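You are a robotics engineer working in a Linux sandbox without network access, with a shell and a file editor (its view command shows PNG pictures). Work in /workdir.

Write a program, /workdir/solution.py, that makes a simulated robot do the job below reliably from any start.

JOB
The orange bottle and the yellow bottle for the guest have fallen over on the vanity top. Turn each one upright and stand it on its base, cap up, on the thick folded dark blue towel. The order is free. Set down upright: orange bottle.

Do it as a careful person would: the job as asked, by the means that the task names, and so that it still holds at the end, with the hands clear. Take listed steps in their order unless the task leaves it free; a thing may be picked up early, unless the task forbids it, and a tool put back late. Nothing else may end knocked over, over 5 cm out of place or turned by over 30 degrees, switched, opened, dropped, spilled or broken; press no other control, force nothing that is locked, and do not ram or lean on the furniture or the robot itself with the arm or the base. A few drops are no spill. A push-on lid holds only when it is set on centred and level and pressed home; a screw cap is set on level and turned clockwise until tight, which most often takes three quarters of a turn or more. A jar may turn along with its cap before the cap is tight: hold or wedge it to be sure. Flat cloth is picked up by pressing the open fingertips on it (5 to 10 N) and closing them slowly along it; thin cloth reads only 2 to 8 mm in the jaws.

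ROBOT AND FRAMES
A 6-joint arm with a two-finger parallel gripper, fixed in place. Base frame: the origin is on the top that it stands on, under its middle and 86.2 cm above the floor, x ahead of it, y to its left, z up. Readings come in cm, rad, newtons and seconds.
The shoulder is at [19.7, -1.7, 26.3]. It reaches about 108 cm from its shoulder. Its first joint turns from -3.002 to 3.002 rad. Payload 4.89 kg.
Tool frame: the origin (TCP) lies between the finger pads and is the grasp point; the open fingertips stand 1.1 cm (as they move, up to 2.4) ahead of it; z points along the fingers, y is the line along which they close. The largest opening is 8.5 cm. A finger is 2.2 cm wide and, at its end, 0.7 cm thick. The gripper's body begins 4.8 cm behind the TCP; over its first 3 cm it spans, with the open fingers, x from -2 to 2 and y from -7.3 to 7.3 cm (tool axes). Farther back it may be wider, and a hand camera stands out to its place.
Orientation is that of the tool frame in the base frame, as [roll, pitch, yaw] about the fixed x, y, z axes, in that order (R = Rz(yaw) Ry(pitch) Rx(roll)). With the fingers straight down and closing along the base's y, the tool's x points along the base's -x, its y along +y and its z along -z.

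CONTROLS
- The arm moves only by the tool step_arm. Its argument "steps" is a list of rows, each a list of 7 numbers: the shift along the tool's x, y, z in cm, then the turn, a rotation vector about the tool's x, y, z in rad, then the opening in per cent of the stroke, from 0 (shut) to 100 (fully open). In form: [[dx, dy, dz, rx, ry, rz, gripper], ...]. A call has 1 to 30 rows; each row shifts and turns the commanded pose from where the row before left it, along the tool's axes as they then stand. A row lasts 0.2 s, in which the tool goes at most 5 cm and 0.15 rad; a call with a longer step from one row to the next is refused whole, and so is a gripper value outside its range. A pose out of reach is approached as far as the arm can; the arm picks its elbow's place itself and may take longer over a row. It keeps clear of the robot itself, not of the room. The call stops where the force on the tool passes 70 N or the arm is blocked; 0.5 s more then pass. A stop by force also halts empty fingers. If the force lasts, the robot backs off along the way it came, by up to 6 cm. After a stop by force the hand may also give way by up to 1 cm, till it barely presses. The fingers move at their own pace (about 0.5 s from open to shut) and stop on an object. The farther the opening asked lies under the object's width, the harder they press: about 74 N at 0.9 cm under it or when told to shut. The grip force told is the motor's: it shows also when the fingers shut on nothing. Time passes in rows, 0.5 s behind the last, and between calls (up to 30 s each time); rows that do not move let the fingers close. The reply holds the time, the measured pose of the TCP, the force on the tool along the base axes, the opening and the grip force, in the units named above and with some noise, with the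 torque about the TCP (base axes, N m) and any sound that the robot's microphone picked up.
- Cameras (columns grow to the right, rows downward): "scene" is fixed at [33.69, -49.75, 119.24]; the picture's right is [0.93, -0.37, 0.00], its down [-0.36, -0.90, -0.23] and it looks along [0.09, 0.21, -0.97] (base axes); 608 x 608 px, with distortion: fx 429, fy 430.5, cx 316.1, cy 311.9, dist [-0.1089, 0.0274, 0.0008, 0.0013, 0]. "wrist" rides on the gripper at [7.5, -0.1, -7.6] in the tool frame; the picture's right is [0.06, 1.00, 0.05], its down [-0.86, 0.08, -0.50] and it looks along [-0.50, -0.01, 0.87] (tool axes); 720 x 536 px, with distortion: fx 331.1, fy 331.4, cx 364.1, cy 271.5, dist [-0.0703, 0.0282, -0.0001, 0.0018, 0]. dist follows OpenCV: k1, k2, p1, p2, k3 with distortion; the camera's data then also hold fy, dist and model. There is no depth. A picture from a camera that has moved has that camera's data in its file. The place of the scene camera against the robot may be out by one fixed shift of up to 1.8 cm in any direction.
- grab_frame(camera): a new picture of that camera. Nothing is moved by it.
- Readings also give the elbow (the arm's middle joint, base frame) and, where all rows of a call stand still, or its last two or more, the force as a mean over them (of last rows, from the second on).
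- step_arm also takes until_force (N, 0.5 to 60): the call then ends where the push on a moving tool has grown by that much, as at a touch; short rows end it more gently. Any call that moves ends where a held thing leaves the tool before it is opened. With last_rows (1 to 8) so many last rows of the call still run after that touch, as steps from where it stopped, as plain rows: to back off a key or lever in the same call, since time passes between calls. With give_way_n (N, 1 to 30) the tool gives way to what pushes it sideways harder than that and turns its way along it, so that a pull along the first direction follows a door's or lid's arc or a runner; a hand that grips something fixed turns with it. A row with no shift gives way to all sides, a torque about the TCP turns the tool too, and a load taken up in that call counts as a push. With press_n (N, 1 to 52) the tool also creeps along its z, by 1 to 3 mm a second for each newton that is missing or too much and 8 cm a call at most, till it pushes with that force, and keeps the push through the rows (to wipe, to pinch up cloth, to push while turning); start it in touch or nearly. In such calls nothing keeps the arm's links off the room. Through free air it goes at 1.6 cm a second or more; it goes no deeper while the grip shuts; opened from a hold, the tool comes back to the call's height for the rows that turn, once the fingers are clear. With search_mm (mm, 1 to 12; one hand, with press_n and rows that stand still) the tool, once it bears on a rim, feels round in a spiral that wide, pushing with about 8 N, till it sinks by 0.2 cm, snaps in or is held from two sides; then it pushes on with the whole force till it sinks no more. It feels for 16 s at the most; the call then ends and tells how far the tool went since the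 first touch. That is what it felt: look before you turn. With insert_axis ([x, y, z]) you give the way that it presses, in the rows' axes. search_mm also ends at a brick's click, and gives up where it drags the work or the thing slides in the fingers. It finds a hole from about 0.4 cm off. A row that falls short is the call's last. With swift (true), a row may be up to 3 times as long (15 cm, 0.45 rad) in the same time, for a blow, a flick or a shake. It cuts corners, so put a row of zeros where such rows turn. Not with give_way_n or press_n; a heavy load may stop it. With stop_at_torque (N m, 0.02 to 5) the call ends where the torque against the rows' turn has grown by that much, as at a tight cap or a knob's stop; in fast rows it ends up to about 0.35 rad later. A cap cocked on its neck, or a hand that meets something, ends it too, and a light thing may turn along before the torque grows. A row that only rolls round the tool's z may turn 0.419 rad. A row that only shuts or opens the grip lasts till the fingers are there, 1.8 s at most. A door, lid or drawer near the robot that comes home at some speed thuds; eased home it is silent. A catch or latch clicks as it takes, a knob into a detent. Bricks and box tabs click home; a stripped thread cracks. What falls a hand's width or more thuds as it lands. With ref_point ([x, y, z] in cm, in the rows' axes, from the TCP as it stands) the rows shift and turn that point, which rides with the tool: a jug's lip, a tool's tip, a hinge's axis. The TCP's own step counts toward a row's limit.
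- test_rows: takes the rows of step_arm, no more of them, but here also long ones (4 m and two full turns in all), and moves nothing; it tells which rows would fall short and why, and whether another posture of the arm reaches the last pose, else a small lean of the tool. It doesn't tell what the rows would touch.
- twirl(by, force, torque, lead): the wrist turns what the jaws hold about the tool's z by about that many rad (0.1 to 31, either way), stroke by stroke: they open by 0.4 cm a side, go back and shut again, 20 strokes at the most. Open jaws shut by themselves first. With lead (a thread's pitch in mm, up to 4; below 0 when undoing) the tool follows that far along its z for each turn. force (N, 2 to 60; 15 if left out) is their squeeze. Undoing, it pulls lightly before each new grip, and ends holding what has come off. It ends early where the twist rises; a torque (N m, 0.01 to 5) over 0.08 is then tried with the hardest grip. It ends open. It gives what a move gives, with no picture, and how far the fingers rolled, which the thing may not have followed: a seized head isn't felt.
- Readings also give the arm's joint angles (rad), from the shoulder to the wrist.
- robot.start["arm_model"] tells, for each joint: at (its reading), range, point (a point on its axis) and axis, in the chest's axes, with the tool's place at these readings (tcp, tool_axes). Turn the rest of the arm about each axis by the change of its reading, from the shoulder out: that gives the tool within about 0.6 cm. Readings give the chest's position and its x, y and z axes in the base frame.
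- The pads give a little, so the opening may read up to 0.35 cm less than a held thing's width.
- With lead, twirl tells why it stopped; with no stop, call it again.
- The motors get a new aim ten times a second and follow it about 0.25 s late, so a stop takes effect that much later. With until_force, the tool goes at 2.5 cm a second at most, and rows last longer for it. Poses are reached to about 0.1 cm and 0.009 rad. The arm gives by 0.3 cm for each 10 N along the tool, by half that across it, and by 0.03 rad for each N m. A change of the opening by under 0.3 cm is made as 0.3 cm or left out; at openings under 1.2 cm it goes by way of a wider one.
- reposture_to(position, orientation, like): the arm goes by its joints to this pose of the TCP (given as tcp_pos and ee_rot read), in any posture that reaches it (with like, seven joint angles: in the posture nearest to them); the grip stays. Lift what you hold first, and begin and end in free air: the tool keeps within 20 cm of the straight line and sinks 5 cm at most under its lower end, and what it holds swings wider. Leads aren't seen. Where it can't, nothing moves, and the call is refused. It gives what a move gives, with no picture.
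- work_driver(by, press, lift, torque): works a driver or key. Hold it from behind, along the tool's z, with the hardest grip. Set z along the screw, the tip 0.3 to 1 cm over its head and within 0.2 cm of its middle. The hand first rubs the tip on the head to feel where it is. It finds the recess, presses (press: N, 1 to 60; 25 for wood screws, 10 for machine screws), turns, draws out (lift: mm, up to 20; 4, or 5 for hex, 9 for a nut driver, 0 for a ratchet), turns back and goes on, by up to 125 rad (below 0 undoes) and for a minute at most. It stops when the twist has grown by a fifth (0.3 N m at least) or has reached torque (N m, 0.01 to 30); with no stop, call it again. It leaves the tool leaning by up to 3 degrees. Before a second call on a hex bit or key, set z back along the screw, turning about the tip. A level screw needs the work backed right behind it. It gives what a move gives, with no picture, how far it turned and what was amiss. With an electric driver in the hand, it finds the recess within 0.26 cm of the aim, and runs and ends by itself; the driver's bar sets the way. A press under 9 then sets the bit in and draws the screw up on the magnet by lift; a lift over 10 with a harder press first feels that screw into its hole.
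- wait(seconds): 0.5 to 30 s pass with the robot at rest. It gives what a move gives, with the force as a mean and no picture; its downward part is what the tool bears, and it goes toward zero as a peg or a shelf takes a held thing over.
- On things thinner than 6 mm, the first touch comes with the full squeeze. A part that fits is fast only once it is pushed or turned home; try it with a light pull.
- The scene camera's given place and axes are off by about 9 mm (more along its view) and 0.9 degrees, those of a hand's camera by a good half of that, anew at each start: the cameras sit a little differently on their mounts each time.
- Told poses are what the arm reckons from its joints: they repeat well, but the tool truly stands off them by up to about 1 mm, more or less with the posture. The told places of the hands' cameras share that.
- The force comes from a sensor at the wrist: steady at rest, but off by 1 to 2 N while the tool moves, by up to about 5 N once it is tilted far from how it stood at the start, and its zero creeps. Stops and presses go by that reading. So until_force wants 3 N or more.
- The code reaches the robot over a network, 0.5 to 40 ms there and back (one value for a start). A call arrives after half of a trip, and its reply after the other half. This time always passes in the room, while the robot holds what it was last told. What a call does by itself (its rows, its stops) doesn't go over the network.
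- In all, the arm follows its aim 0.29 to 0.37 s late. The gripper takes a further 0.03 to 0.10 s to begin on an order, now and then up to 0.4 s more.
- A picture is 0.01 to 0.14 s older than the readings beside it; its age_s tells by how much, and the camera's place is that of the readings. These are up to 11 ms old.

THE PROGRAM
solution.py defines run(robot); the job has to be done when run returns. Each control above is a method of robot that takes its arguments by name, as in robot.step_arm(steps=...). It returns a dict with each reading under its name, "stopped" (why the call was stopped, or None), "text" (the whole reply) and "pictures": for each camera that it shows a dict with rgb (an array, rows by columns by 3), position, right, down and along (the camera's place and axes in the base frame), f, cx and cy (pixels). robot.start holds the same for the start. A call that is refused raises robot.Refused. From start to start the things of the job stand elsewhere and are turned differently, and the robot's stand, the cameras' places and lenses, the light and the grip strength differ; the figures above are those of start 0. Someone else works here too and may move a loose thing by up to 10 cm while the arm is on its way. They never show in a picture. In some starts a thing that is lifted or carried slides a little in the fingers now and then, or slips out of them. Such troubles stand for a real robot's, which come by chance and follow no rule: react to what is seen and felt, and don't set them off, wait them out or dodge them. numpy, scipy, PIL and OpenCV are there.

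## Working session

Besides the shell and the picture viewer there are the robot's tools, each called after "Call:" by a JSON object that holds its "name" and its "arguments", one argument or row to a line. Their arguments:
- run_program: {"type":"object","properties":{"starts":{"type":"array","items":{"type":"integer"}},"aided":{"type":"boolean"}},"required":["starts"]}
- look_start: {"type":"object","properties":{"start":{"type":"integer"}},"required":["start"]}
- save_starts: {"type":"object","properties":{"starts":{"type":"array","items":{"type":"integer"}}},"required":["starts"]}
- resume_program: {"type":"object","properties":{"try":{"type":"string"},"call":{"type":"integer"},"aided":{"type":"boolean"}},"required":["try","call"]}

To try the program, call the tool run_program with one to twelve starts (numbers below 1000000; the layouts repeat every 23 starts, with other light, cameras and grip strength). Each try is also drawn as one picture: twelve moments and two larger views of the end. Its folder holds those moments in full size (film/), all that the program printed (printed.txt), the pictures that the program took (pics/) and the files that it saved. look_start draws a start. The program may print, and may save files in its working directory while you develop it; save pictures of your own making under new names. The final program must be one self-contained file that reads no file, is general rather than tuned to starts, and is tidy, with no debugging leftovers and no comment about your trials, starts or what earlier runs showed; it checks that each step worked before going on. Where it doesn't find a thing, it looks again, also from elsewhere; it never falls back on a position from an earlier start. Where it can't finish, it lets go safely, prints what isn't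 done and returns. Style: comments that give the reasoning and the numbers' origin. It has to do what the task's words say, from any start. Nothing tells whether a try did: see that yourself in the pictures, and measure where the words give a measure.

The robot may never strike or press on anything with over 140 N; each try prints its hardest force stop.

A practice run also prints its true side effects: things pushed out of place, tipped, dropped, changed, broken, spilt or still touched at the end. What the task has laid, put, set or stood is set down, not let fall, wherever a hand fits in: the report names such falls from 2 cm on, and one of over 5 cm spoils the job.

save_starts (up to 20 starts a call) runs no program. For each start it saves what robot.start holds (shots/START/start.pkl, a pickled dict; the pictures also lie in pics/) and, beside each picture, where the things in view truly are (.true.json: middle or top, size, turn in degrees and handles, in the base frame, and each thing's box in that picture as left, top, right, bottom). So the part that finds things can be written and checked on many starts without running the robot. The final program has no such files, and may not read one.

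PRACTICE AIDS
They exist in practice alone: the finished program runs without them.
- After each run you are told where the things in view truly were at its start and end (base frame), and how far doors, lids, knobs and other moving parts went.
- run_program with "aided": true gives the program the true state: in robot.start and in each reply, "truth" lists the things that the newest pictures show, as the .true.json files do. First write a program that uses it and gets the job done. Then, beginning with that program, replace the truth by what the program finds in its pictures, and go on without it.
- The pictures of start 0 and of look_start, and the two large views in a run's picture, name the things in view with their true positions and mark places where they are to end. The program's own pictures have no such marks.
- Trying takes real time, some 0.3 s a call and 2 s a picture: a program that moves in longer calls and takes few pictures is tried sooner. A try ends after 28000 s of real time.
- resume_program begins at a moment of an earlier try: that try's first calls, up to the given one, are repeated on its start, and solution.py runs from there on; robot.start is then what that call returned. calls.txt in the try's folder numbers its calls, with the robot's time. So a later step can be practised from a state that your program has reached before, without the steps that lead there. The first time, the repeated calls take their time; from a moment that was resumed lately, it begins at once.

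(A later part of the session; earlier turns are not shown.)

```bash
cd /workdir && cat src/a_geo.py src/b_view.py
```

```text
"""Stand the orange and the yellow bottle upright on the folded dark blue towel.

The hand camera surveys the vanity top. The survey pictures calibrate that
camera, give a height map of whatever stands about, and show the towel and the
bottles, whose outlines are fitted with a shape model. Each bottle, lying or
standing, is then gripped, turned upright, pressed into the soft towel to make
itself a seat, and let go. Every step is checked by grip, force or picture, and
a bottle that has moved, slipped or leans is looked for and taken again.

Lengths are in cm, angles in rad, forces in N; places are in the base frame.
"""
import copy
import itertools
from dataclasses import dataclass

import cv2
import numpy as np
from scipy import ndimage
from scipy.interpolate import PchipInterpolator
from scipy.optimize import least_squares
from scipy.spatial import cKDTree
from scipy.spatial.distance import cdist
from scipy.spatial.transform import Rotation

UP = np.array([0.0, 0.0, 1.0])
DEG = np.pi / 180
OPEN = 8.5  # the gripper's largest opening


# ---------------------------------------------------------------- geometry

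def unit(v):
    v = np.asarray(v, float)
    return v / np.maximum(np.linalg.norm(v, axis=-1, keepdims=True), 1e-12)


def level(v):
    """The horizontal part of a vector."""
    return np.asarray(v, float) * [1, 1, 0]


def heading(angle):
    return np.stack([np.cos(angle), np.sin(angle), np.zeros_like(angle)], axis=-1)


def turn(rotvec):
    return Rotation.from_rotvec(np.array(rotvec, float)).as_matrix()


def turn_vector(matrix):
    return Rotation.from_matrix(np.array(matrix)).as_rotvec()


def turn_between(a, b):
    """The smallest rotation vector that takes direction a to direction b."""
    axis = np.cross(a, b)
    return unit(axis) * np.arctan2(np.linalg.norm(axis), a @ b)


def axes_from(z, x_hint):
    z = unit(z)
    x = unit(x_hint - z * (z @ x_hint))
    return np.column_stack([x, np.cross(z, x), z])


def grid_of(*ranges):
    return np.stack(np.meshgrid(*ranges, indexing="ij"), axis=-1).astype(float)


class Pose:
    """A place p and axes R (as columns), or an array of such."""

    def __init__(self, p, R):
        shape = np.broadcast_shapes(np.shape(p)[:-1], np.shape(R)[:-2])
        self.p = np.broadcast_to(np.asarray(p, float), shape + (3,))
        self.R = np.broadcast_to(np.asarray(R, float), shape + (3, 3))

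    @staticmethod
    def join(poses):
        return Pose(np.concatenate([pose.p.reshape(-1, 3) for pose in poses]),
                    np.concatenate([pose.R.reshape(-1, 3, 3) for pose in poses]))

    def __len__(self):
        return len(self.p)

    def __getitem__(self, k):
        return Pose(self.p[k], self.R[k])

    def __matmul__(self, other):
        return Pose(self.p + (self.R @ other.p[..., None])[..., 0], self.R @ other.R)

    def inverse(self):
        back = np.swapaxes(self.R, -1, -2)
        return Pose(-(back @ self.p[..., None])[..., 0], back)

    def apply(self, points):
        return points @ np.swapaxes(self.R, -1, -2) + (self.p if self.p.ndim == 1 else self.p[:, None])

    def shifted(self, by):
        return Pose(self.p + by, self.R)

    def backed(self, by):
        return self.shifted(-by * self.R[..., 2])

    def off(self, other):
        """Distance and angle to another pose."""
        return np.linalg.norm(other.p - self.p), np.linalg.norm(turn_vector(self.R.T @ other.R))


# -------------------------------------------------------------- kinematics

# Link sizes as robot.start["arm_model"] gives them.
HUB = np.array([6.0, 0.0, 26.3])  # where the first two joint axes cross
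UPPER_ARM, FOREARM, WRIST_SIDE, WRIST_LINK, TOOL_LENGTH = 42.5, 39.2, 13.4, 10.0, 24.2
# The six moving joints' ranges from the same model, less a margin. The fifth
# is kept positive, so that the wrist never passes through its singular pose.
JOINT_LOW = np.array([-2.94, -1.63, 0.12, -1.12, 0.15, -3.03])
JOINT_HIGH = np.array([2.94, 1.93, 2.83, 4.73, 2.94, 3.03])


def joints_for(poses, spare=0.0):
    """Joint angles (elbow up) for each tool pose; NaN where a joint has not that much of its range to spare."""
    p, R = poses.p.reshape(-1, 3), poses.R.reshape(-1, 3, 3)
    x, y, z = R[:, :, 0], R[:, :, 1], R[:, :, 2]
    wrist = p - TOOL_LENGTH * z - HUB
    with np.errstate(invalid="ignore"):
        q1 = np.arctan2(wrist[:, 1], wrist[:, 0]) - np.arcsin(WRIST_SIDE / np.hypot(wrist[:, 0], wrist[:, 1]))
        out = np.column_stack([np.cos(q1), np.sin(q1), 0 * q1])
        side = np.cross(UP, out)
        link = unit(np.cross(z, side))
        reach = ((wrist - WRIST_LINK * link) * out).sum(1)
        rise = wrist[:, 2] - WRIST_LINK * link[:, 2]
        q3 = np.arccos((reach ** 2 + rise ** 2 - UPPER_ARM ** 2 - FOREARM ** 2) / (2 * UPPER_ARM * FOREARM))
        q2 = np.arctan2(reach, rise) - np.arctan2(FOREARM * np.sin(q3), UPPER_ARM + FOREARM * np.cos(q3))
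        q4 = q2 + q3 + np.arctan2(link[:, 2], (link * out).sum(1))
        q4 = (q4 + 1.33) % (2 * np.pi) - 1.33  # wrapped in the gap of that joint's range
        q5 = np.arccos((z * side).sum(1))
        q6 = np.arctan2((link * y).sum(1), -(link * x).sum(1))
        q = np.column_stack([q1, q2, q3, q4, q5, q6])
        q[~((q > JOINT_LOW + spare) & (q < JOINT_HIGH - spare)).all(1)] = np.nan
    return q


def skeleton(q):
    """For rows of joint angles: the arm's side axis, elbow, forearm end, wrist and tool axes."""
    q1, q2, q3, q4, q5, q6 = (q[:, k, None] for k in range(6))
    out = np.cos(q1) * [1, 0, 0] + np.sin(q1) * [0, 1, 0]
    side = np.cross(UP, out)
    elbow = HUB + UPPER_ARM * (np.sin(q2) * out + np.cos(q2) * UP)
    cuff = elbow + FOREARM * (np.sin(q2 + q3) * out + np.cos(q2 + q3) * UP)
    link = np.cos(q4 - q2 - q3) * out + np.sin(q4 - q2 - q3) * UP
    wrist = cuff + WRIST_SIDE * side + WRIST_LINK * link
    z = np.sin(q5) * np.cross(side, link) + np.cos(q5) * side
    x = -np.cos(q6) * link - np.sin(q6) * np.cross(z, link)
    return side, elbow, cuff, wrist, np.stack([x, np.cross(z, x), z], axis=2)


def poses_at(q):
    _, _, _, wrist, R = skeleton(q)
    return Pose(wrist + TOOL_LENGTH * R[:, :, 2], R)


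# ---------------------------------------------------------------- pictures

def finger_tip(width):
    """How far the fingertips stand ahead of the TCP: they swing from 2.4 (shut) to 1.1 (open)."""
    return 2.4 - 1.3 * (width / OPEN) ** 2


def finger_boxes(width):
    """Corners (low, high) of boxes round the +y finger in the tool frame, at an opening."""
    inner, tip = width / 2, finger_tip(width)
    return [((-1.1, inner, tip - 3.8), (1.1, inner + 0.9, tip)),
            ((-1.4, inner, tip - 5.9), (1.4, inner + 2.6, tip - 3.6)),
            ((-2.0, 0.0, -8.0), (2.0, 6.3 + width / 8.5, -4.8))]


class View:
    """A picture freed of lens distortion, with its camera's pose and colour maps."""

    def __init__(self, picture, tool=None, width=None):
        rgb = np.ascontiguousarray(picture["rgb"], np.uint8)
        lens = np.array([[picture["f"], 0, picture["cx"]],
                         [0, picture.get("fy", picture["f"]), picture["cy"]], [0, 0, 1]], float)
        border = 20  # straightening the barrel distortion pushes the rim outward
        self.K = lens + [[0, 0, border], [0, 0, border], [0, 0, 0]]
        self.size = (rgb.shape[1] + 2 * border, rgb.shape[0] + 2 * border)
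        dist = np.asarray(picture.get("dist", np.zeros(5)), float)
        mx, my = cv2.initUndistortRectifyMap(lens, dist, None, self.K, self.size, cv2.CV_32FC1)
        self.rgb = cv2.remap(rgb, mx, my, cv2.INTER_CUBIC, borderMode=cv2.BORDER_REPLICATE)
        clear = ((mx > 2) & (my > 2) & (mx < rgb.shape[1] - 3) & (my < rgb.shape[0] - 3)).astype(np.uint8)
        self.told = Pose(picture["position"], axes_from(picture["along"], np.asarray(picture["right"], float)))
        self.pose = self.told
        self.tool = tool
        if tool is not None:
            self._blank_fingers(clear, width)
        self.clear = clear > 0  # pixels that show the room
        self._maps = {}

    def _blank_fingers(self, clear, width):
        """The fingers are the dark, grey pixels near where the fingers must be."""
        near = np.zeros_like(clear)
        for (low, high), sign in itertools.product(finger_boxes(width), (1, -1)):
            corners = np.array(list(itertools.product(*zip(np.subtract(low, 0.7), np.add(high, 0.7)))))
            uv, depth = self.project(self.tool.apply(corners * [1, sign, 1]))
            cv2.fillConvexPoly(near, cv2.convexHull(uv[depth > 0.3].astype(np.int32)), 1)
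        smooth = cv2.blur(self.rgb, (3, 3)).astype(int)
        grey = (np.ptp(smooth, axis=2) < 0.3 * smooth.max(2) + 8) & (smooth.max(2) < 110)
        fingers = cv2.morphologyEx(near * grey, cv2.MORPH_OPEN, np.ones((7, 7), np.uint8))  # not cords or shadows
        fingers = cv2.morphologyEx(fingers, cv2.MORPH_CLOSE, np.ones((31, 31), np.uint8))  # with the pads' light edges
        clear[cv2.dilate(fingers, np.ones((7, 7), np.uint8)) > 0] = 0

    def project(self, points):
        local = (points - self.pose.p) @ self.pose.R
        depth = local[..., 2]
        return local[..., :2] / np.maximum(depth, 0.3)[..., None] * self.K[[0, 1], [0, 1]] + self.K[:2, 2], depth

    def local_rays(self, uv):
        flat = (np.asarray(uv, float) - self.K[:2, 2]) / self.K[[0, 1], [0, 1]]
        return np.concatenate([flat, np.ones_like(flat[..., :1])], axis=-1)

    def at_height(self, uv, z):
        """Where the rays through these pixels meet the level z."""
        rays = self.local_rays(uv) @ self.pose.R.T
        return self.pose.p + rays * ((z - self.pose.p[2]) / np.minimum(rays[..., 2], -1e-3))[..., None]

    def sample(self, image, uv):
        """The image at these pixels, interpolated; zero outside the picture."""
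        return ndimage.map_coordinates(image, [uv[..., 1], uv[..., 0]], order=1, output=np.float32)

    def shows(self, uv, depth):
        return (depth > 1.5) & (self.sample(self.clear.view(np.uint8), uv) > 0.99)

    def balanced(self):
        """The picture with the colour cast taken out; the white top comes to about 1."""
        if "balanced" not in self._maps:
            rgb = cv2.GaussianBlur(self.rgb.astype(np.float32), (0, 0), 0.8)
            some = rgb[::4, ::4][self.clear[::4, ::4]]
            some = some[(np.ptp(some, axis=1) < 0.3 * some.max(1)) & (some.max(1) < 250)]
            white = np.full(3, 160.0)
            if len(some) > 100:
                white = np.median(some[some.min(1) >= np.percentile(some.min(1), 75)], axis=0)
            self._maps["balanced"] = (rgb / np.maximum(white, 20)).astype(np.float32)
        return self._maps["balanced"]

    def colour(self, name):
        """Mask of the pixels that have one of HUES."""
        if name not in self._maps:
            hue, saturation, value = cv2.split(cv2.cvtColor(self.balanced(), cv2.COLOR_RGB2HSV))
            low, high = HUES[name]
            chroma = saturation * value * ((hue > low) & (hue < high) & (saturation > PALE))
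            # A blurred edge lies where the colour has fallen to half, whatever is behind it.
            mask = (chroma > 0.045) & (chroma > 0.5 * cv2.dilate(chroma, np.ones((5, 5), np.uint8)))
            mask = cv2.morphologyEx(mask.astype(np.uint8), cv2.MORPH_OPEN, np.ones((3, 3), np.uint8))
            count, patches = cv2.connectedComponents(mask)
            vivid = np.bincount(patches[(saturation > VIVID) & (chroma > 0.09) & (mask > 0)], minlength=count)
            self._maps[name] = (vivid > 0.1 * np.bincount(patches.ravel()))[patches].astype(np.uint8)
        return self._maps[name]

    def blueness(self):
        """The saturation of blue pixels, zero for all others."""
        hue, saturation, value = cv2.split(cv2.cvtColor(self.balanced(), cv2.COLOR_RGB2HSV))
        return saturation * ((hue > 205) & (hue < 240) & (value > 0.1))

    def whiteness(self):
        """Mask of the pixels that may be the bare top, lit or in shade."""
        _, saturation, value = cv2.split(cv2.cvtColor(self.balanced(), cv2.COLOR_RGB2HSV))
        return cv2.erode(((saturation < 0.2) & (value > 0.4)).astype(np.uint8), np.ones((3, 3), np.uint8))


# As measured in balanced pictures: the bottles' hues (degrees) and their least
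# saturation, face on and at their rims, which mirror the white top.
HUES = {"orange": (8, 37), "yellow": (40, 66)}
VIVID, PALE = 0.55, 0.25


def calibrate(views):
    """The small pose by which the hand camera sits off its told place.

    Rays to one feature from two survey poses meet only if the camera's seat is
    right, and the hand is turned differently for each picture.
    """
    sift, matcher = cv2.SIFT_create(1200, contrastThreshold=0.015), cv2.BFMatcher()
    found = []
    for view in views:
        inner = cv2.erode(view.clear.astype(np.uint8), np.ones((15, 15), np.uint8))
        found.append(sift.detectAndCompute(cv2.cvtColor(view.rgb, cv2.COLOR_RGB2GRAY), inner))

    def miss(seat, a, b, rays_a, rays_b):
        pose_a, pose_b = a.told @ seat, b.told @ seat
        base = unit(pose_b.p - pose_a.p)
        ra, rb = rays_a @ pose_a.R.T, rays_b @ pose_b.R.T
        na, nb = np.cross(base, ra), np.cross(base, rb)
        return a.K[0, 0] * (na * rb).sum(1) / np.sqrt((na ** 2).sum(1) + (nb ** 2).sum(1) + 1e-9)  # pixels

    def seat_of(x):
        return Pose(x[:3], turn(x[3:]))

    pairs = []
    for i, j in itertools.combinations(range(len(views)), 2):
        (keys_a, marks_a), (keys_b, marks_b) = found[i], found[j]
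        if len(keys_a) < 10 or len(keys_b) < 10:
            continue
        good = [m for m, n in matcher.knnMatch(marks_a, marks_b, k=2) if m.distance < 0.75 * n.distance]
        if len(good) >= 10:
            rays_a = unit(views[i].local_rays([keys_a[m.queryIdx].pt for m in good]))
            rays_b = unit(views[j].local_rays([keys_b[m.trainIdx].pt for m in good]))
            sane = np.abs(miss(seat_of(np.zeros(6)), views[i], views[j], rays_a, rays_b)) < 12
            pairs.append((views[i], views[j], rays_a[sane], rays_b[sane]))
    spread = np.array([0.4] * 3 + [0.5 * DEG] * 3)  # the told error of the camera's place and axes
    x = np.zeros(6)
    for softness in (2.0, 0.4):
        x = least_squares(lambda y: np.concatenate([miss(seat_of(y), *pair) for pair in pairs] + [0.3 * y / spread]),
                          x, x_scale=spread, loss="cauchy", f_scale=softness).x
    return seat_of(x)


def height_image(view, others):
    """Height at every second pixel (NaN if unsure), by sweeping level planes through neighbouring views."""
    half = np.array([[0.5, 0, -0.25], [0, 0.5, -0.25], [0, 0, 1]])
    size = (view.size[0] // 2, view.size[1] // 2)

    def small(v):
        rgb = cv2.resize(v.rgb, size, interpolation=cv2.INTER_AREA).astype(np.float32)
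        # Mostly the blue channel: it also parts yellow and orange from white.
        grey = rgb @ np.float32([0.2, 0.3, 0.5])
        return grey - grey.mean(), cv2.erode(cv2.resize(v.clear.astype(np.uint8), size), np.ones((9, 9), np.uint8))

    def mean(image):
        return cv2.blur(image, (7, 7))

    def plane_to_image(v, z):
        return half @ v.K @ v.pose.R.T @ np.column_stack([[1, 0, 0], [0, 1, 0], z * UP - v.pose.p])

    heights = np.arange(-4.0, 32.0, 0.75)
    own, own_clear = small(view)
    own_mean = mean(own)
    own_var = mean(own * own) - own_mean ** 2
    smalls = [small(other) for other in others]
    score = np.zeros((len(heights),) + own.shape, np.float32)
    for k, z in enumerate(heights):
        back = np.linalg.inv(plane_to_image(view, z))
        total, count = np.zeros_like(own), np.zeros_like(own)
        for other, (image, clear) in zip(others, smalls):
            warp = plane_to_image(other, z) @ back
            moved = cv2.warpPerspective(image, warp, size, flags=cv2.INTER_LINEAR | cv2.WARP_INVERSE_MAP)
            seen = cv2.warpPerspective(clear, warp, size, flags=cv2.INTER_NEAREST | cv2.WARP_INVERSE_MAP)
            moved_mean = mean(moved)
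            spread = np.sqrt((own_var + 1) * (np.maximum(mean(moved * moved) - moved_mean ** 2, 0) + 1))
            total += seen * np.maximum((mean(own * moved) - own_mean * moved_mean) / spread, 0)
            count += seen
        score[k] = total / np.maximum(count, 2)  # one neighbour alone is no proof
    best = score.argmax(0)
    peak = score.max(0)
    rival = np.where(np.abs(np.arange(len(heights))[:, None, None] - best) > 4, score, 0).max(0)
    sure = (own_clear > 0) & (peak > 0.7) & (peak - rival > 0.12) & (best > 0) & (best < len(heights) - 1)
    # True surfaces give connected patches of like height; false matches give specks.
    patches = np.where(sure, best, -9).astype(np.int16)
    cv2.filterSpeckles(patches, -9, 25, 1)
    v, u = np.nonzero(patches >= 0)
    k = best[v, u]
    below, at, above = score[k - 1, v, u], score[k, v, u], score[k + 1, v, u]
    z = np.full(own.shape, np.nan)
    z[v, u] = heights[k] + 0.75 * (above - below) / (2 * (2 * at - above - below) + 1e-6)
    return z


def surface_points(views):
    """Points on the things in view, kept where other views agree rather than see through them."""
    images = []
    for view in views:
        others = sorted((v for v in views if v is not view), key=lambda v: np.linalg.norm(v.pose.p - view.pose.p))
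        images.append(height_image(view, others[:4]))
    kept = []
    for view, image in zip(views, images):
        v, u = np.nonzero(np.isfinite(image))
        points = view.at_height(np.column_stack([u, v]) * 2 + 0.5, image[v, u])
        votes = np.zeros(len(points))
        for other, other_image in zip(views, images):
            if other is not view:
                uv = (other.project(points)[0] - 0.5) / 2
                z = ndimage.map_coordinates(other_image, [uv[:, 1], uv[:, 0]], order=0, cval=np.nan)
                votes += np.abs(z - points[:, 2]) < 1.0
                votes -= 0.7 * (z < points[:, 2] - 4)
        kept.append(points[votes >= 1])
    return np.concatenate(kept)
```

```bash
cd /workdir && cat src/c_bottle.py src/d_room.py
```

```text
# ----------------------------------------------------------------- bottles

class Shape:
    """A flattened bottle of unit length (foot to the flip lid's seam): z is its axis, x its wide side.

    profile: rows of height, half width, half thickness and squareness of the
    section (2 is an ellipse). labels: for the +y and the -y face, the lower
    and upper end of the white label and the part of the width that it covers.
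    """

    def __init__(self, colour, usual_length, profile, labels, coloured_up_to):
        self.colour, self.usual_length = colour, usual_length
        profile = np.array(profile)
        self.section = PchipInterpolator(profile[:, 0], profile[:, 1:])
        self.top = profile[-1, 0]
        heights = np.unique(np.concatenate([profile[:, 0], np.arange(0.05, self.top, 0.025)]).round(3))
        angles = np.linspace(0, 2 * np.pi, 48, endpoint=False)
        self.rings = np.array([self.surface(h, angles) for h in heights])
        self.normals = np.array([self.normal(h, angles) for h in heights])
        # The rims are listed twice, the second time with the normal of the end face.
        self.rings = np.concatenate([self.rings[:1], self.rings, self.rings[-1:]])
        self.normals = np.concatenate([0 * self.normals[:1] - UP, self.normals, 0 * self.normals[:1] + UP])
        x, y, z = np.moveaxis(self.rings, 2, 0)
        self.coloured = z <= coloured_up_to
        borders = []
        for face, (low, high, part) in zip((1, -1), labels):
            self.coloured &= ~((y * face > 0) & (z > low) & (z < high) & (np.abs(x) < part * x.max(1, keepdims=True)))
            edge = np.arccos(part ** (self.section(0.3)[2] / 2))
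            borders += [(h, face * a, face * way, 0) for h in np.arange(low + 0.03, high - 0.02, 0.04)
                        for a, way in ((edge, 1), (np.pi - edge, -1))]
            borders += [(high, face * a, 0, -1) for a in np.linspace(edge + 0.2, np.pi - edge - 0.2, 9)]
        if coloured_up_to < self.top:
            borders += [(coloured_up_to, a, 0, 0.1) for a in angles[::2]]
        # Points where label or cap begin: place, surface normal, and the way out of the colour.
        self.borders = np.array([(self.surface(h, a), self.normal(h, a),
                                  unit(self.surface(h + 0.01 * dh, a + 0.01 * da) - self.surface(h, a)))
                                 for h, a, da, dh in borders])
        self.coarse_skin, self.fine_skin = self.skin(13, 12), self.skin(42, 48)

    def skin(self, rows, columns):
        """The coloured patches of the surface: their places, and normals as long as their areas."""
        angles = np.linspace(0, 2 * np.pi, columns, endpoint=False)
        corners = np.array([self.surface(h, angles) for h in np.linspace(0, self.top, rows + 1)])
        corners = np.concatenate([corners[:1] * UP, corners, corners[-1:] * UP])
        beside = np.roll(corners, -1, 1)
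        places = (corners[:-1] + corners[1:] + beside[:-1] + beside[1:]).reshape(-1, 3) / 4
        areas = np.cross(beside[1:] - corners[:-1], corners[1:] - beside[:-1]).reshape(-1, 3) / 2
        coloured = self.coloured.ravel()[cKDTree(self.rings.reshape(-1, 3)).query(places)[1]]
        return places[coloured], areas[coloured]

    def surface(self, height, angle):
        a, b, squareness = self.section(height)
        c, s = np.cos(angle), np.sin(angle)
        return np.stack([a * np.sign(c) * np.abs(c) ** (2 / squareness),
                         b * np.sign(s) * np.abs(s) ** (2 / squareness), height + 0 * c], axis=-1)

    def normal(self, height, angle):
        around = self.surface(height, angle + 0.05) - self.surface(height, angle - 0.05)
        along = self.surface(min(height + 0.004, self.top), angle) - self.surface(max(height - 0.004, 0), angle)
        return unit(np.cross(around, along))


# Proportions measured from calibrated pictures of the two bottles. Their size is fitted anew each time.
ORANGE = Shape("orange", 18.0,
               [(0.0, 0.180, 0.107, 2.55), (0.02, 0.188, 0.112, 2.55), (0.15, 0.192, 0.115, 2.55),
                (0.38, 0.178, 0.109, 2.55), (0.62, 0.193, 0.116, 2.55), (0.70, 0.185, 0.111, 2.55),
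                (0.80, 0.137, 0.096, 2.35), (0.90, 0.096, 0.097, 2.0), (0.915, 0.098, 0.098, 2.0),
                (0.92, 0.110, 0.110, 2.0), (1.05, 0.110, 0.110, 2.0)],
               labels=[(0.27, 0.60, 0.91), (0.11, 0.537, 0.86)], coloured_up_to=0.913)
YELLOW = Shape("yellow", 20.0,
               [(0.0, 0.186, 0.105, 2.5), (0.02, 0.192, 0.110, 2.5), (0.38, 0.194, 0.113, 2.5),
                (0.68, 0.193, 0.112, 2.5), (0.75, 0.183, 0.103, 2.5), (0.82, 0.137, 0.091, 2.3),
                (0.90, 0.093, 0.094, 2.0), (0.915, 0.101, 0.101, 2.0),
                (0.92, 0.103, 0.103, 2.0), (1.046, 0.103, 0.103, 2.0)],
               labels=[(0.09, 0.63, 0.90), (0.11, 0.573, 0.845)], coloured_up_to=1.1)

LOOSE = [3, 3, 3, 0.4, 0.4, 0.4, 0.1]  # how far off a rough guess may be; see Bottle.fitted
NEAR = [1, 1, 0.5, 0.1, 0.1, 0.2, 0.01]  # and one from a moment ago
FINE = (0.7, 0.5, 0.4, 0.3, 0.3)  # how far from the outline a good guess looks for edges, round by round
GOOD_MATCH = 0.6  # the bottles reach 0.75 and more, other things of their colour stay under 0.5


class Bottle:
    """A shape at a pose (origin in the middle of its foot), with a length."""

    def __init__(self, shape, pose, length):
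        self.shape, self.pose, self.length = shape, pose, length

    @property
    def axis(self):
        return self.pose.R[:, 2]

    @property
    def lean(self):
        return np.arccos(np.clip(self.axis[2], -1, 1))

    @property
    def middle(self):
        return self.on_axis(0.5)

    def on_axis(self, height):
        return self.pose.p + self.axis * height * self.length

    def at(self, pose):
        return Bottle(self.shape, pose, self.length)

    def points(self):
        return self.pose.apply(self.shape.rings * self.length)

    def balls(self):
        """Balls (x, y, z, radius) that fill the bottle, in its own frame."""
        body = [(x, 0, h, 0.115) for x in (-0.08, 0.08) for h in np.linspace(0.08, 0.7, 6)]
        return np.array(body + [(0, 0, h, 0.115) for h in (0.83, 0.96)]) * self.length

    def gap_to(self, other):
        """How far foot or cap are from those of another pose of this bottle."""
        return max(np.linalg.norm(self.on_axis(h) - other.on_axis(h)) for h in (0, 1))

    def outline(self, view):
        """Points where the colour should end in a view, with the outward direction in the picture."""
        shape, points = self.shape, self.points()
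        normals = shape.normals @ self.pose.R.T
        facing = (normals * unit(view.pose.p - points)).sum(2)
        places, ways = [], []
        for along in (0, 1):  # the contour runs where the surface turns away from the camera
            ahead = [np.roll(a, -1, along) for a in (facing, points, normals, shape.coloured)]
            crossed = (facing * ahead[0] < 0) & shape.coloured & ahead[3]
            crossed[-1] = False
            part = (facing[crossed] / (facing[crossed] - ahead[0][crossed]))[:, None]
            places.append(points[crossed] * (1 - part) + ahead[1][crossed] * part)
            ways.append(normals[crossed] * (1 - part) + ahead[2][crossed] * part)
        contour = sum(map(len, places))
        border = self.pose.apply(shape.borders[:, 0] * self.length)
        shown = ((shape.borders[:, 1] @ self.pose.R.T) * unit(view.pose.p - border)).sum(1) > 0
        places = np.concatenate(places + [border[shown]])
        ways = np.concatenate(ways + [shape.borders[shown, 2] @ self.pose.R.T])
        uv, depth = view.project(places)
        outward = unit(view.project(places + 0.01 * ways)[0] - uv)
        body = np.zeros(view.clear.shape, np.uint8)
        ring_uv, ring_depth = view.project(points)
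        for k in np.nonzero(np.minimum(ring_depth[1:].min(1), ring_depth[:-1].min(1)) > 0.5)[0]:
            cv2.fillConvexPoly(body, cv2.convexHull(ring_uv[k:k + 2].reshape(-1, 2).round().astype(np.int32)), 1)
        hidden = (view.sample(body, uv + 2.5 * outward) > 0.5) & (np.arange(len(uv)) < contour)
        # A strip of colour under 5 pixels wide, as beside a label, is lost in the blur.
        apart = uv[None] - uv[:, None]
        inward, sideways = -(apart * outward[:, None]).sum(2), (apart * outward[:, None, ::-1]) @ [1, -1]
        spacing = 0.03 * self.length * view.K[0, 0] / np.maximum(depth, 1)[:, None]
        thin = ((outward @ outward.T < -0.5) & (np.abs(inward) < 5) & (np.abs(sideways) < spacing)).any(1)
        keep = view.shows(uv + 3 * outward, depth) & view.shows(uv - 3 * outward, depth) & ~hidden & ~thin
        return places[keep], uv[keep], depth[keep], outward[keep]

    def misses(self, view, reach):
        """The outline, and how many pixels outward of it the colour really ends (NaN: not within reach cm)."""
        places, uv, depth, outward = self.outline(view)
        span = np.clip(reach * view.K[0, 0] / depth, 2.0, 90.0)
        steps = np.linspace(-1, 1, 31) * span[:, None]
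        along = uv[:, None] + steps[..., None] * outward[:, None]
        colour = view.sample(view.colour(self.shape.colour), along) - 0.5
        ends = (colour[:, :-1] > 0) & (colour[:, 1:] <= 0) & view.shows(along[:, 1:], depth[:, None])
        k = np.where(ends, np.abs(steps[:, :-1] + steps[:, 1:]), np.inf).argmin(1)
        rows = np.arange(len(k))
        inside, outside = colour[rows, k], colour[rows, k + 1]
        miss = steps[rows, k] + inside / np.maximum(inside - outside, 1e-6) * span / 15
        return places, uv, depth, outward, np.where(ends.any(1), miss, np.nan)

    def match(self, views):
        """The part of the outline that these views confirm to within 2.5 mm."""
        found = [hit for view in views for hit in np.isfinite(self.misses(view, 0.25)[-1])]
        return sum(found) / (len(found) + 5)

    def overlap(self, views):
        return overlaps(self.shape.colour, self.shape.fine_skin,
                        self.middle[None], self.pose.R[None], np.array([self.length]), views)[0]

    def fitted(self, views, spread, axes=np.eye(3), reaches=(1.5, 1.0, 1.0) + FINE):
        """The pose and length near these that best fit the outline to the views.

        spread tells how far off they may be: shift and turn along the given
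        axes, then the length's relative error.
        """
        trust = np.zeros((7, 7))
        trust[:3, :3] = trust[3:6, 3:6] = axes.T
        trust[6, 6] = 1
        trust /= np.array(spread)[:, None]
        bottle = self
        for reach in reaches:
            drift = np.concatenate([bottle.middle - self.middle, turn_vector(bottle.pose.R @ self.pose.R.T),
                                    [np.log(bottle.length / self.length)]])
            rows, values = [trust], [-trust @ drift]
            for view in views:
                places, uv, depth, outward, miss = bottle.misses(view, reach)
                # A point's shift along this direction is what moves the outline outward.
                flat = view.local_rays(uv)[:, :2]
                across = np.column_stack([outward, -(outward * flat).sum(1)]) @ view.pose.R.T
                pixel = depth / view.K[0, 0]
                error = 2 * np.hypot(0.7 * pixel, 0.04)  # doubled, as neighbours err alike
                weight = 1 / error / np.sqrt(1 + (miss * pixel / np.maximum(0.3 * reach, pixel)) ** 2)
                arm = places - bottle.middle
                found = np.isfinite(miss)
                rows.append((np.column_stack([across, np.cross(arm, across), (arm * across).sum(1)])
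                             * weight[:, None])[found])
                values.append((miss * pixel * weight)[found])
            step = np.linalg.lstsq(np.concatenate(rows), np.concatenate(values), rcond=None)[0]
            R, length = turn(step[3:6]) @ bottle.pose.R, bottle.length * np.exp(np.clip(step[6], -0.2, 0.2))
            bottle = Bottle(self.shape, Pose(bottle.middle + step[:3] - 0.5 * length * R[:, 2], R), length)
        return bottle

    def traced(self, view):
        """This bottle, outlined by just the edges that this view shows, so that even a small move of it is seen."""
        _, uv, depth, outward, miss = self.misses(view, 0.4)
        places = view.pose.apply(view.local_rays(uv + miss[:, None] * outward) * depth[:, None])
        marks = np.stack([(places - self.pose.p) / self.length, unit(view.pose.p - places),
                          outward @ view.pose.R.T[:2]], axis=1)
        shape = copy.copy(self.shape)
        shape.coloured, shape.borders = np.zeros_like(shape.coloured), marks[np.isfinite(miss)] @ self.pose.R
        return Bottle(shape, self.pose, self.length)


def overlaps(colour, skin, middles, axes, lengths, views):
    """For many guessed bottles: how much of their colour the views confirm, less what they deny (cm2 a view)."""
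    places, areas = skin
    points = middles[:, None] + (places - 0.5 * UP) @ axes.transpose(0, 2, 1) * lengths[:, None, None]
    areas = areas @ axes.transpose(0, 2, 1) * lengths[:, None, None] ** 2
    total = np.zeros(len(middles))
    for view in views:
        uv, _ = view.project(points)
        vote = view.sample((2 * view.colour(colour).astype(np.int8) - 1) * view.clear, uv)
        total += (vote * np.maximum((areas * unit(view.pose.p - points)).sum(2), 0)).sum(1)
    return total / len(views)


def colour_clumps(colour, views, grid):
    """The largest clumps of grid points that have this colour in most of the views showing them."""
    shown, coloured = np.zeros(grid.shape[:3]), np.zeros(grid.shape[:3])
    for view in views:
        uv, depth = view.project(grid)
        shows = view.shows(uv, depth)
        shown += shows
        coloured += shows * view.sample(cv2.dilate(view.colour(colour), np.ones((5, 5), np.uint8)), uv)
    clumps, count = ndimage.label((coloured > 1.5) & (coloured > 0.7 * shown), np.ones((3, 3, 3)))
    weights = ndimage.sum(coloured ** 2, clumps, np.arange(1, count + 1))
    return [grid[clumps == k + 1] for k in np.argsort(-weights)[:5]]


def nearest_views(views, place, count):
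    seeing = [view for view in views if view.shows(*view.project(place[None]))[0]]
    return sorted(seeing, key=lambda view: np.linalg.norm(view.pose.p - place))[:count]


def guess_bottle(shape, clump, views):
    """A rough pose for a bottle at a clump of colour: many random poses, the best of which are varied ever less."""
    random, count = np.random.default_rng(0), 4000
    tilts = random.choice([0, np.pi / 2, np.pi / 2], count) + random.normal(0, 0.25, count)  # standing or lying
    angles = np.column_stack([random.uniform(0, 2 * np.pi, count), tilts, random.uniform(0, 2 * np.pi, count)])
    axes = Rotation.from_euler("ZYZ", angles).as_matrix()
    lengths = shape.usual_length * random.uniform(0.87, 1.13, count)
    middles = random.choice(clump, count) + axes[:, :, 2] * (random.uniform(-0.4, 0.5, count) * lengths)[:, None]
    for spread in (1.2, 1.0, 0.8, 0.6, 0.4, 0.3):
        best = np.repeat(np.argsort(-overlaps(shape.colour, shape.coarse_skin, middles, axes, lengths, views))[:40], 20)
        noise = random.normal(0, spread, (len(best), 7))
        noise[::20] = 0
        middles = middles[best] + noise[:, :3] * [0.7, 0.7, 1.2]
        axes = axes[best] @ Rotation.from_rotvec(noise[:, 3:6] * [0.12, 0.12, 0.4]).as_matrix()
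        lengths = np.clip(lengths[best] + 0.6 * noise[:, 6], 0.8 * shape.usual_length, 1.2 * shape.usual_length)
    scores = overlaps(shape.colour, shape.coarse_skin, middles, axes, lengths, views)
    k = scores.argmax()
    return middles[k], axes[k], lengths[k], scores[k]


def find_bottle(shape, views, grid):
    """The bottle of this shape that the views show among the grid's points, or None."""
    found = []
    for clump in colour_clumps(shape.colour, views, grid):
        if any(np.linalg.norm(clump.mean(0) - bottle.middle) < 0.5 * bottle.length for _, bottle in found):
            continue
        near = nearest_views(views, clump.mean(0), 4)
        if len(near) < 2:
            continue
        middle, axes, length, overlap = guess_bottle(shape, clump, near)
        if overlap < 12:
            continue
        # A bottle looks much the same end for end or rolled over, so each of these is fitted too.
        fits = []
        for flip, roll in itertools.product((0, np.pi), np.arange(6) * np.pi / 3):
            R = axes @ turn([flip, 0, 0]) @ turn([0, 0, roll])
            fits.append(Bottle(shape, Pose(middle - 0.5 * length * R[:, 2], R), length))
        for keep, reaches in ((4, (2.0, 1.5, 1.0, 0.7)), (1, (1.5, 1.0, 1.0) + FINE)):
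            fits = [fit.fitted(near, LOOSE, reaches=reaches) for fit in fits]
            fits = sorted(fits, key=lambda fit: -fit.overlap(near) * fit.match(near))[:keep]
        best = fits[0]
        match, overlap = best.match(near), best.overlap(near)
        if 0.78 < best.length / shape.usual_length < 1.22 and match > GOOD_MATCH and overlap > 12:
            found.append((match * overlap, best))
    return max(found, key=lambda entry: entry[0])[1] if found else None


# -------------------------------------------------------------------- room

def find_vanity(scene):
    """The vanity's frame (origin on the front edge, y toward the mirror) and the side to which its top runs on.

    The front edge is a long straight step in brightness that has the robot just
    behind it, white top on that side, and plain darker floor on the other.
    """
    grey = np.log(np.maximum(scene.balanced().min(2), 0.1))
    slopes = [cv2.Sobel(cv2.blur(grey, (3, 3)), cv2.CV_32F, 1 - k, k, scale=1 / 8) for k in (0, 1)]
    white = ((grey > -0.45) & scene.clear).view(np.uint8)
    plain = ((cv2.dilate(np.hypot(*slopes), np.ones((15, 15))) < 0.06) & (grey < -0.2) & scene.clear).view(np.uint8)
    offsets = np.arange(-35, 0, 0.25)
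    lines = grid_of(np.arange(20, 115, 1.5), offsets, [0])[:, :, 0]  # nearer than 20, the robot hides the edge
    strip = grid_of(np.arange(30, 105, 3), np.arange(2, 35, 3), [0]).reshape(-1, 3)
    best = -1, None, None
    for angle, side in itertools.product(np.arange(0, 360, 0.5) * DEG, (1, -1)):
        frame = Pose(level(HUB), turn(UP * angle))
        uv, _ = scene.project(frame.apply(lines * [side, 1, 1]))
        along = side * unit(uv[-1] - uv[0])
        gx, gy = (scene.sample(slope, uv) for slope in slopes)
        rise, askew = gx * along[:, 1] - gy * along[:, 0], np.abs(gx * along[:, 0] + gy * along[:, 1])
        hits = ndimage.minimum_filter1d(np.clip(rise - 6 * askew, 0, 0.02), 2, axis=0).sum(0)
        frame = frame.shifted(frame.R[:, 1] * offsets[hits.argmax()])
        behind, before = (scene.project(frame.apply(strip * [side, way, 1]))[0] for way in (1, -1))
        floor = (scene.sample(plain, before).sum() + 5) / (scene.sample(scene.clear.view(np.uint8), before).sum() + 10)
        score = hits.max() * scene.sample(white, behind).mean() * (0.3 + floor)
        if score > best[0]:
            best = score, frame, side
    return best[1:]


class Towel:
    """The folded towel: pose (origin in the middle of its top, x along it), half sizes and its blue's saturation."""

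    THICKNESS = 5.5  # as measured by touch; a bottle sinks in by about half of that

    def __init__(self, pose, half, blue):
        self.pose, self.half, self.blue = pose, np.asarray(half), blue

    def inside(self, points):
        """How far these points are inside the towel's rim, seen from above."""
        return (self.half - np.abs(self.pose.inverse().apply(points)[..., :2])).min(-1)


def from_above(views, cells, measure):
    """What measure(view) shows at these cells, going mostly by the views from right above them."""
    total, weight = np.zeros(cells.shape[:2]), np.full(cells.shape[:2], 1e-30)
    for view in views:
        uv, depth = view.project(cells)
        steep = view.shows(uv, depth) * unit(view.pose.p - cells)[..., 2] ** 20
        total += steep * view.sample(measure(view), uv)
        weight += steep
    return (total / weight).astype(np.float32)


def find_towel(views, cells):
    """The towel among these 0.5 cm cells at half its height, or None: the only broad patch of deep blue.

    The brush is narrow, and the face cloth is paler and cut up by white stripes.
    """
    blue = from_above(views, cells, View.blueness)
    broad = cv2.erode(cv2.blur(blue, (5, 5)), cv2.getStructuringElement(cv2.MORPH_ELLIPSE, (15, 15)), borderValue=0)
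    core = np.unravel_index(broad.argmax(), broad.shape)
    if broad[core] < 0.4:
        return None
    patches, _ = ndimage.label(ndimage.binary_opening(blue > 0.8 * broad[core], np.ones((7, 7))))
    towel = cells[patches == patches[core]]
    middle, size, angle = cv2.minAreaRect(towel[:, :2].astype(np.float32))
    if size[0] < size[1]:
        size, angle = size[::-1], angle + 90
    if not (17 < size[0] < 31 and 12 < size[1] < 22):  # it measures about 24 by 17
        return None
    top = Pose([*middle, towel[0, 2] + Towel.THICKNESS / 2], turn(UP * angle * DEG))
    return Towel(top, np.array(size) / 2, broad[core])


def hand_balls(camera, width):
    """Balls (x, y, z, radius) that fill the hand and its camera, in the tool frame; the fingers come first."""
    inner, tip = width / 2, finger_tip(width)
    balls = [(x, sign * (inner + 0.45), tip - back, 0.5)
             for x in (-0.6, 0.6) for sign in (1, -1) for back in (0.45, 2.2)]
    balls += [(0, sign * (inner + 1.3), tip - 4.8, 1.4) for sign in (1, -1)]
    balls += [(0, y * (4.3 + width / 8.5), -6.6, 2.1) for y in (-1, -0.5, 0, 0.5, 1)]
    balls += [(0, 0, z, 4.0) for z in (-10.3, -14.0)]
    balls += [(-4.4, y, z, 1.5) for y in (-0.8, 0.8) for z in (-9.6, -11.6)]  # the cable box
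    body = camera.backed(2.2).p
    return np.array(balls + [(*body, 2.2), (5.2, 0, body[2] - 0.5, 1.8)])


FINGER_BALLS = 10


def placed(poses, balls):
    """Balls given in a frame, as they stand at each of these poses of that frame."""
    centres = poses.apply(balls[:, :3])
    return np.concatenate([centres, np.broadcast_to(balls[:, 3:], centres[..., :1].shape)], axis=-1)


def arm_balls(q):
    """Balls that fill the arm at rows of joint angles: shoulder and upper arm, elbow and forearm, wrist."""
    side, elbow, cuff, wrist, R = skeleton(q)
    knuckle = cuff + WRIST_SIDE * side

    def chain(a, b, count, radius):
        centres = np.linspace(a, b, count, axis=1)
        return np.concatenate([centres, np.full_like(centres[..., :1], radius)], axis=2)

    upper = [chain(HUB + 0 * side, HUB + 14.5 * side, 3, 6.3), chain(HUB + 13.8 * side, elbow + 13.8 * side, 8, 5.3)]
    fore = [chain(elbow + 14.5 * side, elbow + 2 * side, 3, 6.3), chain(elbow, cuff, 9, 4.0)]
    hand = [chain(cuff - side, knuckle, 4, 4.4), chain(knuckle - 0.25 * (wrist - knuckle), wrist, 4, 4.4),
            chain(wrist - 2.5 * R[:, :, 2], wrist + 7 * R[:, :, 2], 3, 4.4)]
    return [np.concatenate(part, axis=1) for part in (upper, fore, hand)]


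def ball_gaps(a, b):
    """For each row, the smallest gap between two sets of balls."""
    square = (a[..., :3] ** 2).sum(-1)[..., None] + (b[..., :3] ** 2).sum(-1)[..., None, :]
    square = square - 2 * a[..., :3] @ np.swapaxes(b[..., :3], -1, -2)
    return (np.sqrt(np.maximum(square, 0)) - a[..., 3, None] - b[..., None, :, 3]).min((-1, -2))


def box_gaps(balls, low, high):
    """For each row, the smallest gap between a set of balls and a box."""
    beyond = np.maximum(np.subtract(low, balls[..., :3]), balls[..., :3] - high)
    return (np.linalg.norm(np.maximum(beyond, 0), axis=-1) + np.minimum(beyond.max(-1), 0) - balls[..., 3]).min(-1)


def tightness(gap, wanted):
    """0 with the wanted gap, 1 at a touch, and steeply more for an overlap."""
    return np.maximum(1 - gap / wanted, 0) ** 2 + 8 * np.maximum(-gap, 0)


class Room:
    """What is known of the vanity and the things on it."""

    MIRROR = 55.0  # the mirror cabinet begins no nearer than this behind the front edge
    # The robot's own stand, as boxes: the plate, the pole on it, and the arm's foot.
    STAND = [((-12.5, -21.3, 0), (15.3, 14, 10)), ((-11, -20, 0), (-5.4, -14.4, 150)), ((0, -6, 0), (12, 6, 22))]

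    def __init__(self, scene, camera):
        self.vanity, self.side = find_vanity(scene)
        self.camera = camera
        self.table = 0.0
        self.towel = None
        self.bottles = {}
        self.points = np.zeros((0, 3))
        self.field = None  # for each 1 cm cell, the distance to the nearest thing
        self.bare = np.zeros((0, 4))  # places on the bare top, each with its distance to the nearest thing or edge

    def at(self, points):
        """Places given as: along the top away from the robot, behind the front edge, above the base."""
        return self.vanity.apply(np.asarray(points, float) * [self.side, 1, 1])

    def local(self, points):
        return self.vanity.inverse().apply(points) * [self.side, 1, 1]

    def take_in(self, points):
        """Part a survey's surface points into the top and what stands on it."""
        low = points[np.abs(points[:, 2]) < 2.5, 2]
        if len(low):
            self.table = np.percentile(low, 25)  # the rest are on the face cloth and the cords
        points = points[points[:, 2] > self.table + 2]
        self.points = points[cKDTree(points).query_ball_point(points, 2.5, return_length=True) > 100]  # not stray matches

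    def map(self):
        """Take the surface points that are neither towel nor bottle for the tops of things to keep clear of."""
        points = self.points
        if self.towel:
            points = points[(self.towel.inside(points) < -2) | (points[:, 2] > self.towel.pose.p[2] + 2.5)]
        for bottle in self.bottles.values():
            balls = placed(bottle.pose, bottle.balls())
            points = points[(cdist(points, balls[:, :3]) - balls[:, 3]).min(1) > 2.5]
        self.points = points
        self.corner, shape = np.array([-20, -10, 0]), (160, 80, 45)
        cells = np.round(self.local(points) - self.corner).astype(int)
        cells = cells[((cells >= 0) & (cells < shape)).all(1)]
        self.tops = np.full(shape[:2], -1)
        np.maximum.at(self.tops, tuple(cells[:, :2].T), cells[:, 2])
        self.field = ndimage.distance_transform_edt(np.arange(shape[2]) > self.tops[..., None])

    def map_bare(self, views, cells):
        """Note which of these 0.5 cm cells on the top are bare, or will be once a bottle is lifted off them."""
        bare = from_above(views, cells, View.whiteness) > 0.6
        for bottle in self.bottles.values():
            balls = placed(bottle.pose, bottle.balls())
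            if bottle.middle[2] < self.table + 0.25 * bottle.length:
                bare |= (cdist(cells.reshape(-1, 3)[:, :2], balls[:, :2]) - balls[:, 3]).min(1).reshape(bare.shape) < 2
        bare &= self.local(cells)[..., 1] > 2
        free = 0.5 * ndimage.distance_transform_edt(np.pad(bare, 1))[1:-1, 1:-1]
        spots = np.dstack([cells, free])[::4, ::4].reshape(-1, 4)
        elsewhere = cdist(self.bare[:, :3], spots[:, :3]).min(1) > 2
        self.bare = np.concatenate([self.bare[elsewhere], spots[spots[:, 3] > 4]])

    def thing_gaps(self, balls):
        if self.field is None:  # unseen so far: anything may stand there, up to the height of a spray bottle
            return (balls[..., 2] - balls[..., 3]).min(-1) - 28
        cells = np.moveaxis(self.local(balls[..., :3]) - self.corner, -1, 0)
        return (ndimage.map_coordinates(self.field, cells, order=1, cval=20) - balls[..., 3]).min(-1)

    def crowding(self, q, width, bottle=None, hold=None):
        """How tight it is for the arm at rows of joint angles.

        The hand may touch the given bottle. With hold (the tool's pose in the bottle's frame) it carries it.
        """
        tools = poses_at(q)
        upper, fore, wrist = arm_balls(q)
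        hand = placed(tools, hand_balls(self.camera, width))
        ends = hand
        if hold is not None:
            ends = np.concatenate([hand, placed(tools @ hold.inverse(), bottle.balls())], axis=1)
        moving = np.concatenate([ends, wrist, fore], axis=1)
        solid = np.concatenate([hand[:, FINGER_BALLS:], wrist], axis=1)
        local, radii = self.local(moving[..., :3]), moving[..., 3]
        gaps = [(self.thing_gaps(moving), 4.0),
                ((solid[..., 2] - solid[..., 3]).min(1) - self.table, 2.5),
                ((self.MIRROR - local[..., 1] - radii).min(1) + 2, 4.0),
                ((local[..., 0] - radii).min(1) + 22, 4.0),  # a side wall may stand right behind the robot
                (np.min([box_gaps(moving, *box) for box in self.STAND], axis=0), 2.0),
                (ball_gaps(np.concatenate([ends, wrist], axis=1), upper), 3.0),
                (ball_gaps(ends, fore), 1.5)]
        for other in self.bottles.values():
            if bottle is None or other.shape is not bottle.shape:
                whole = np.concatenate([moving, upper], axis=1)
                gaps.append((ball_gaps(whole, placed(other.pose, other.balls())) - 0.5, 3.5))
        if self.towel:
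            parts = np.concatenate([self.towel.pose.inverse().apply(moving[..., :3]), moving[..., 3:]], axis=2)
            gaps.append((box_gaps(parts, [*-self.towel.half, -20], [*self.towel.half, 0]), 5.5))
        return sum(tightness(*gap) for gap in gaps)
```

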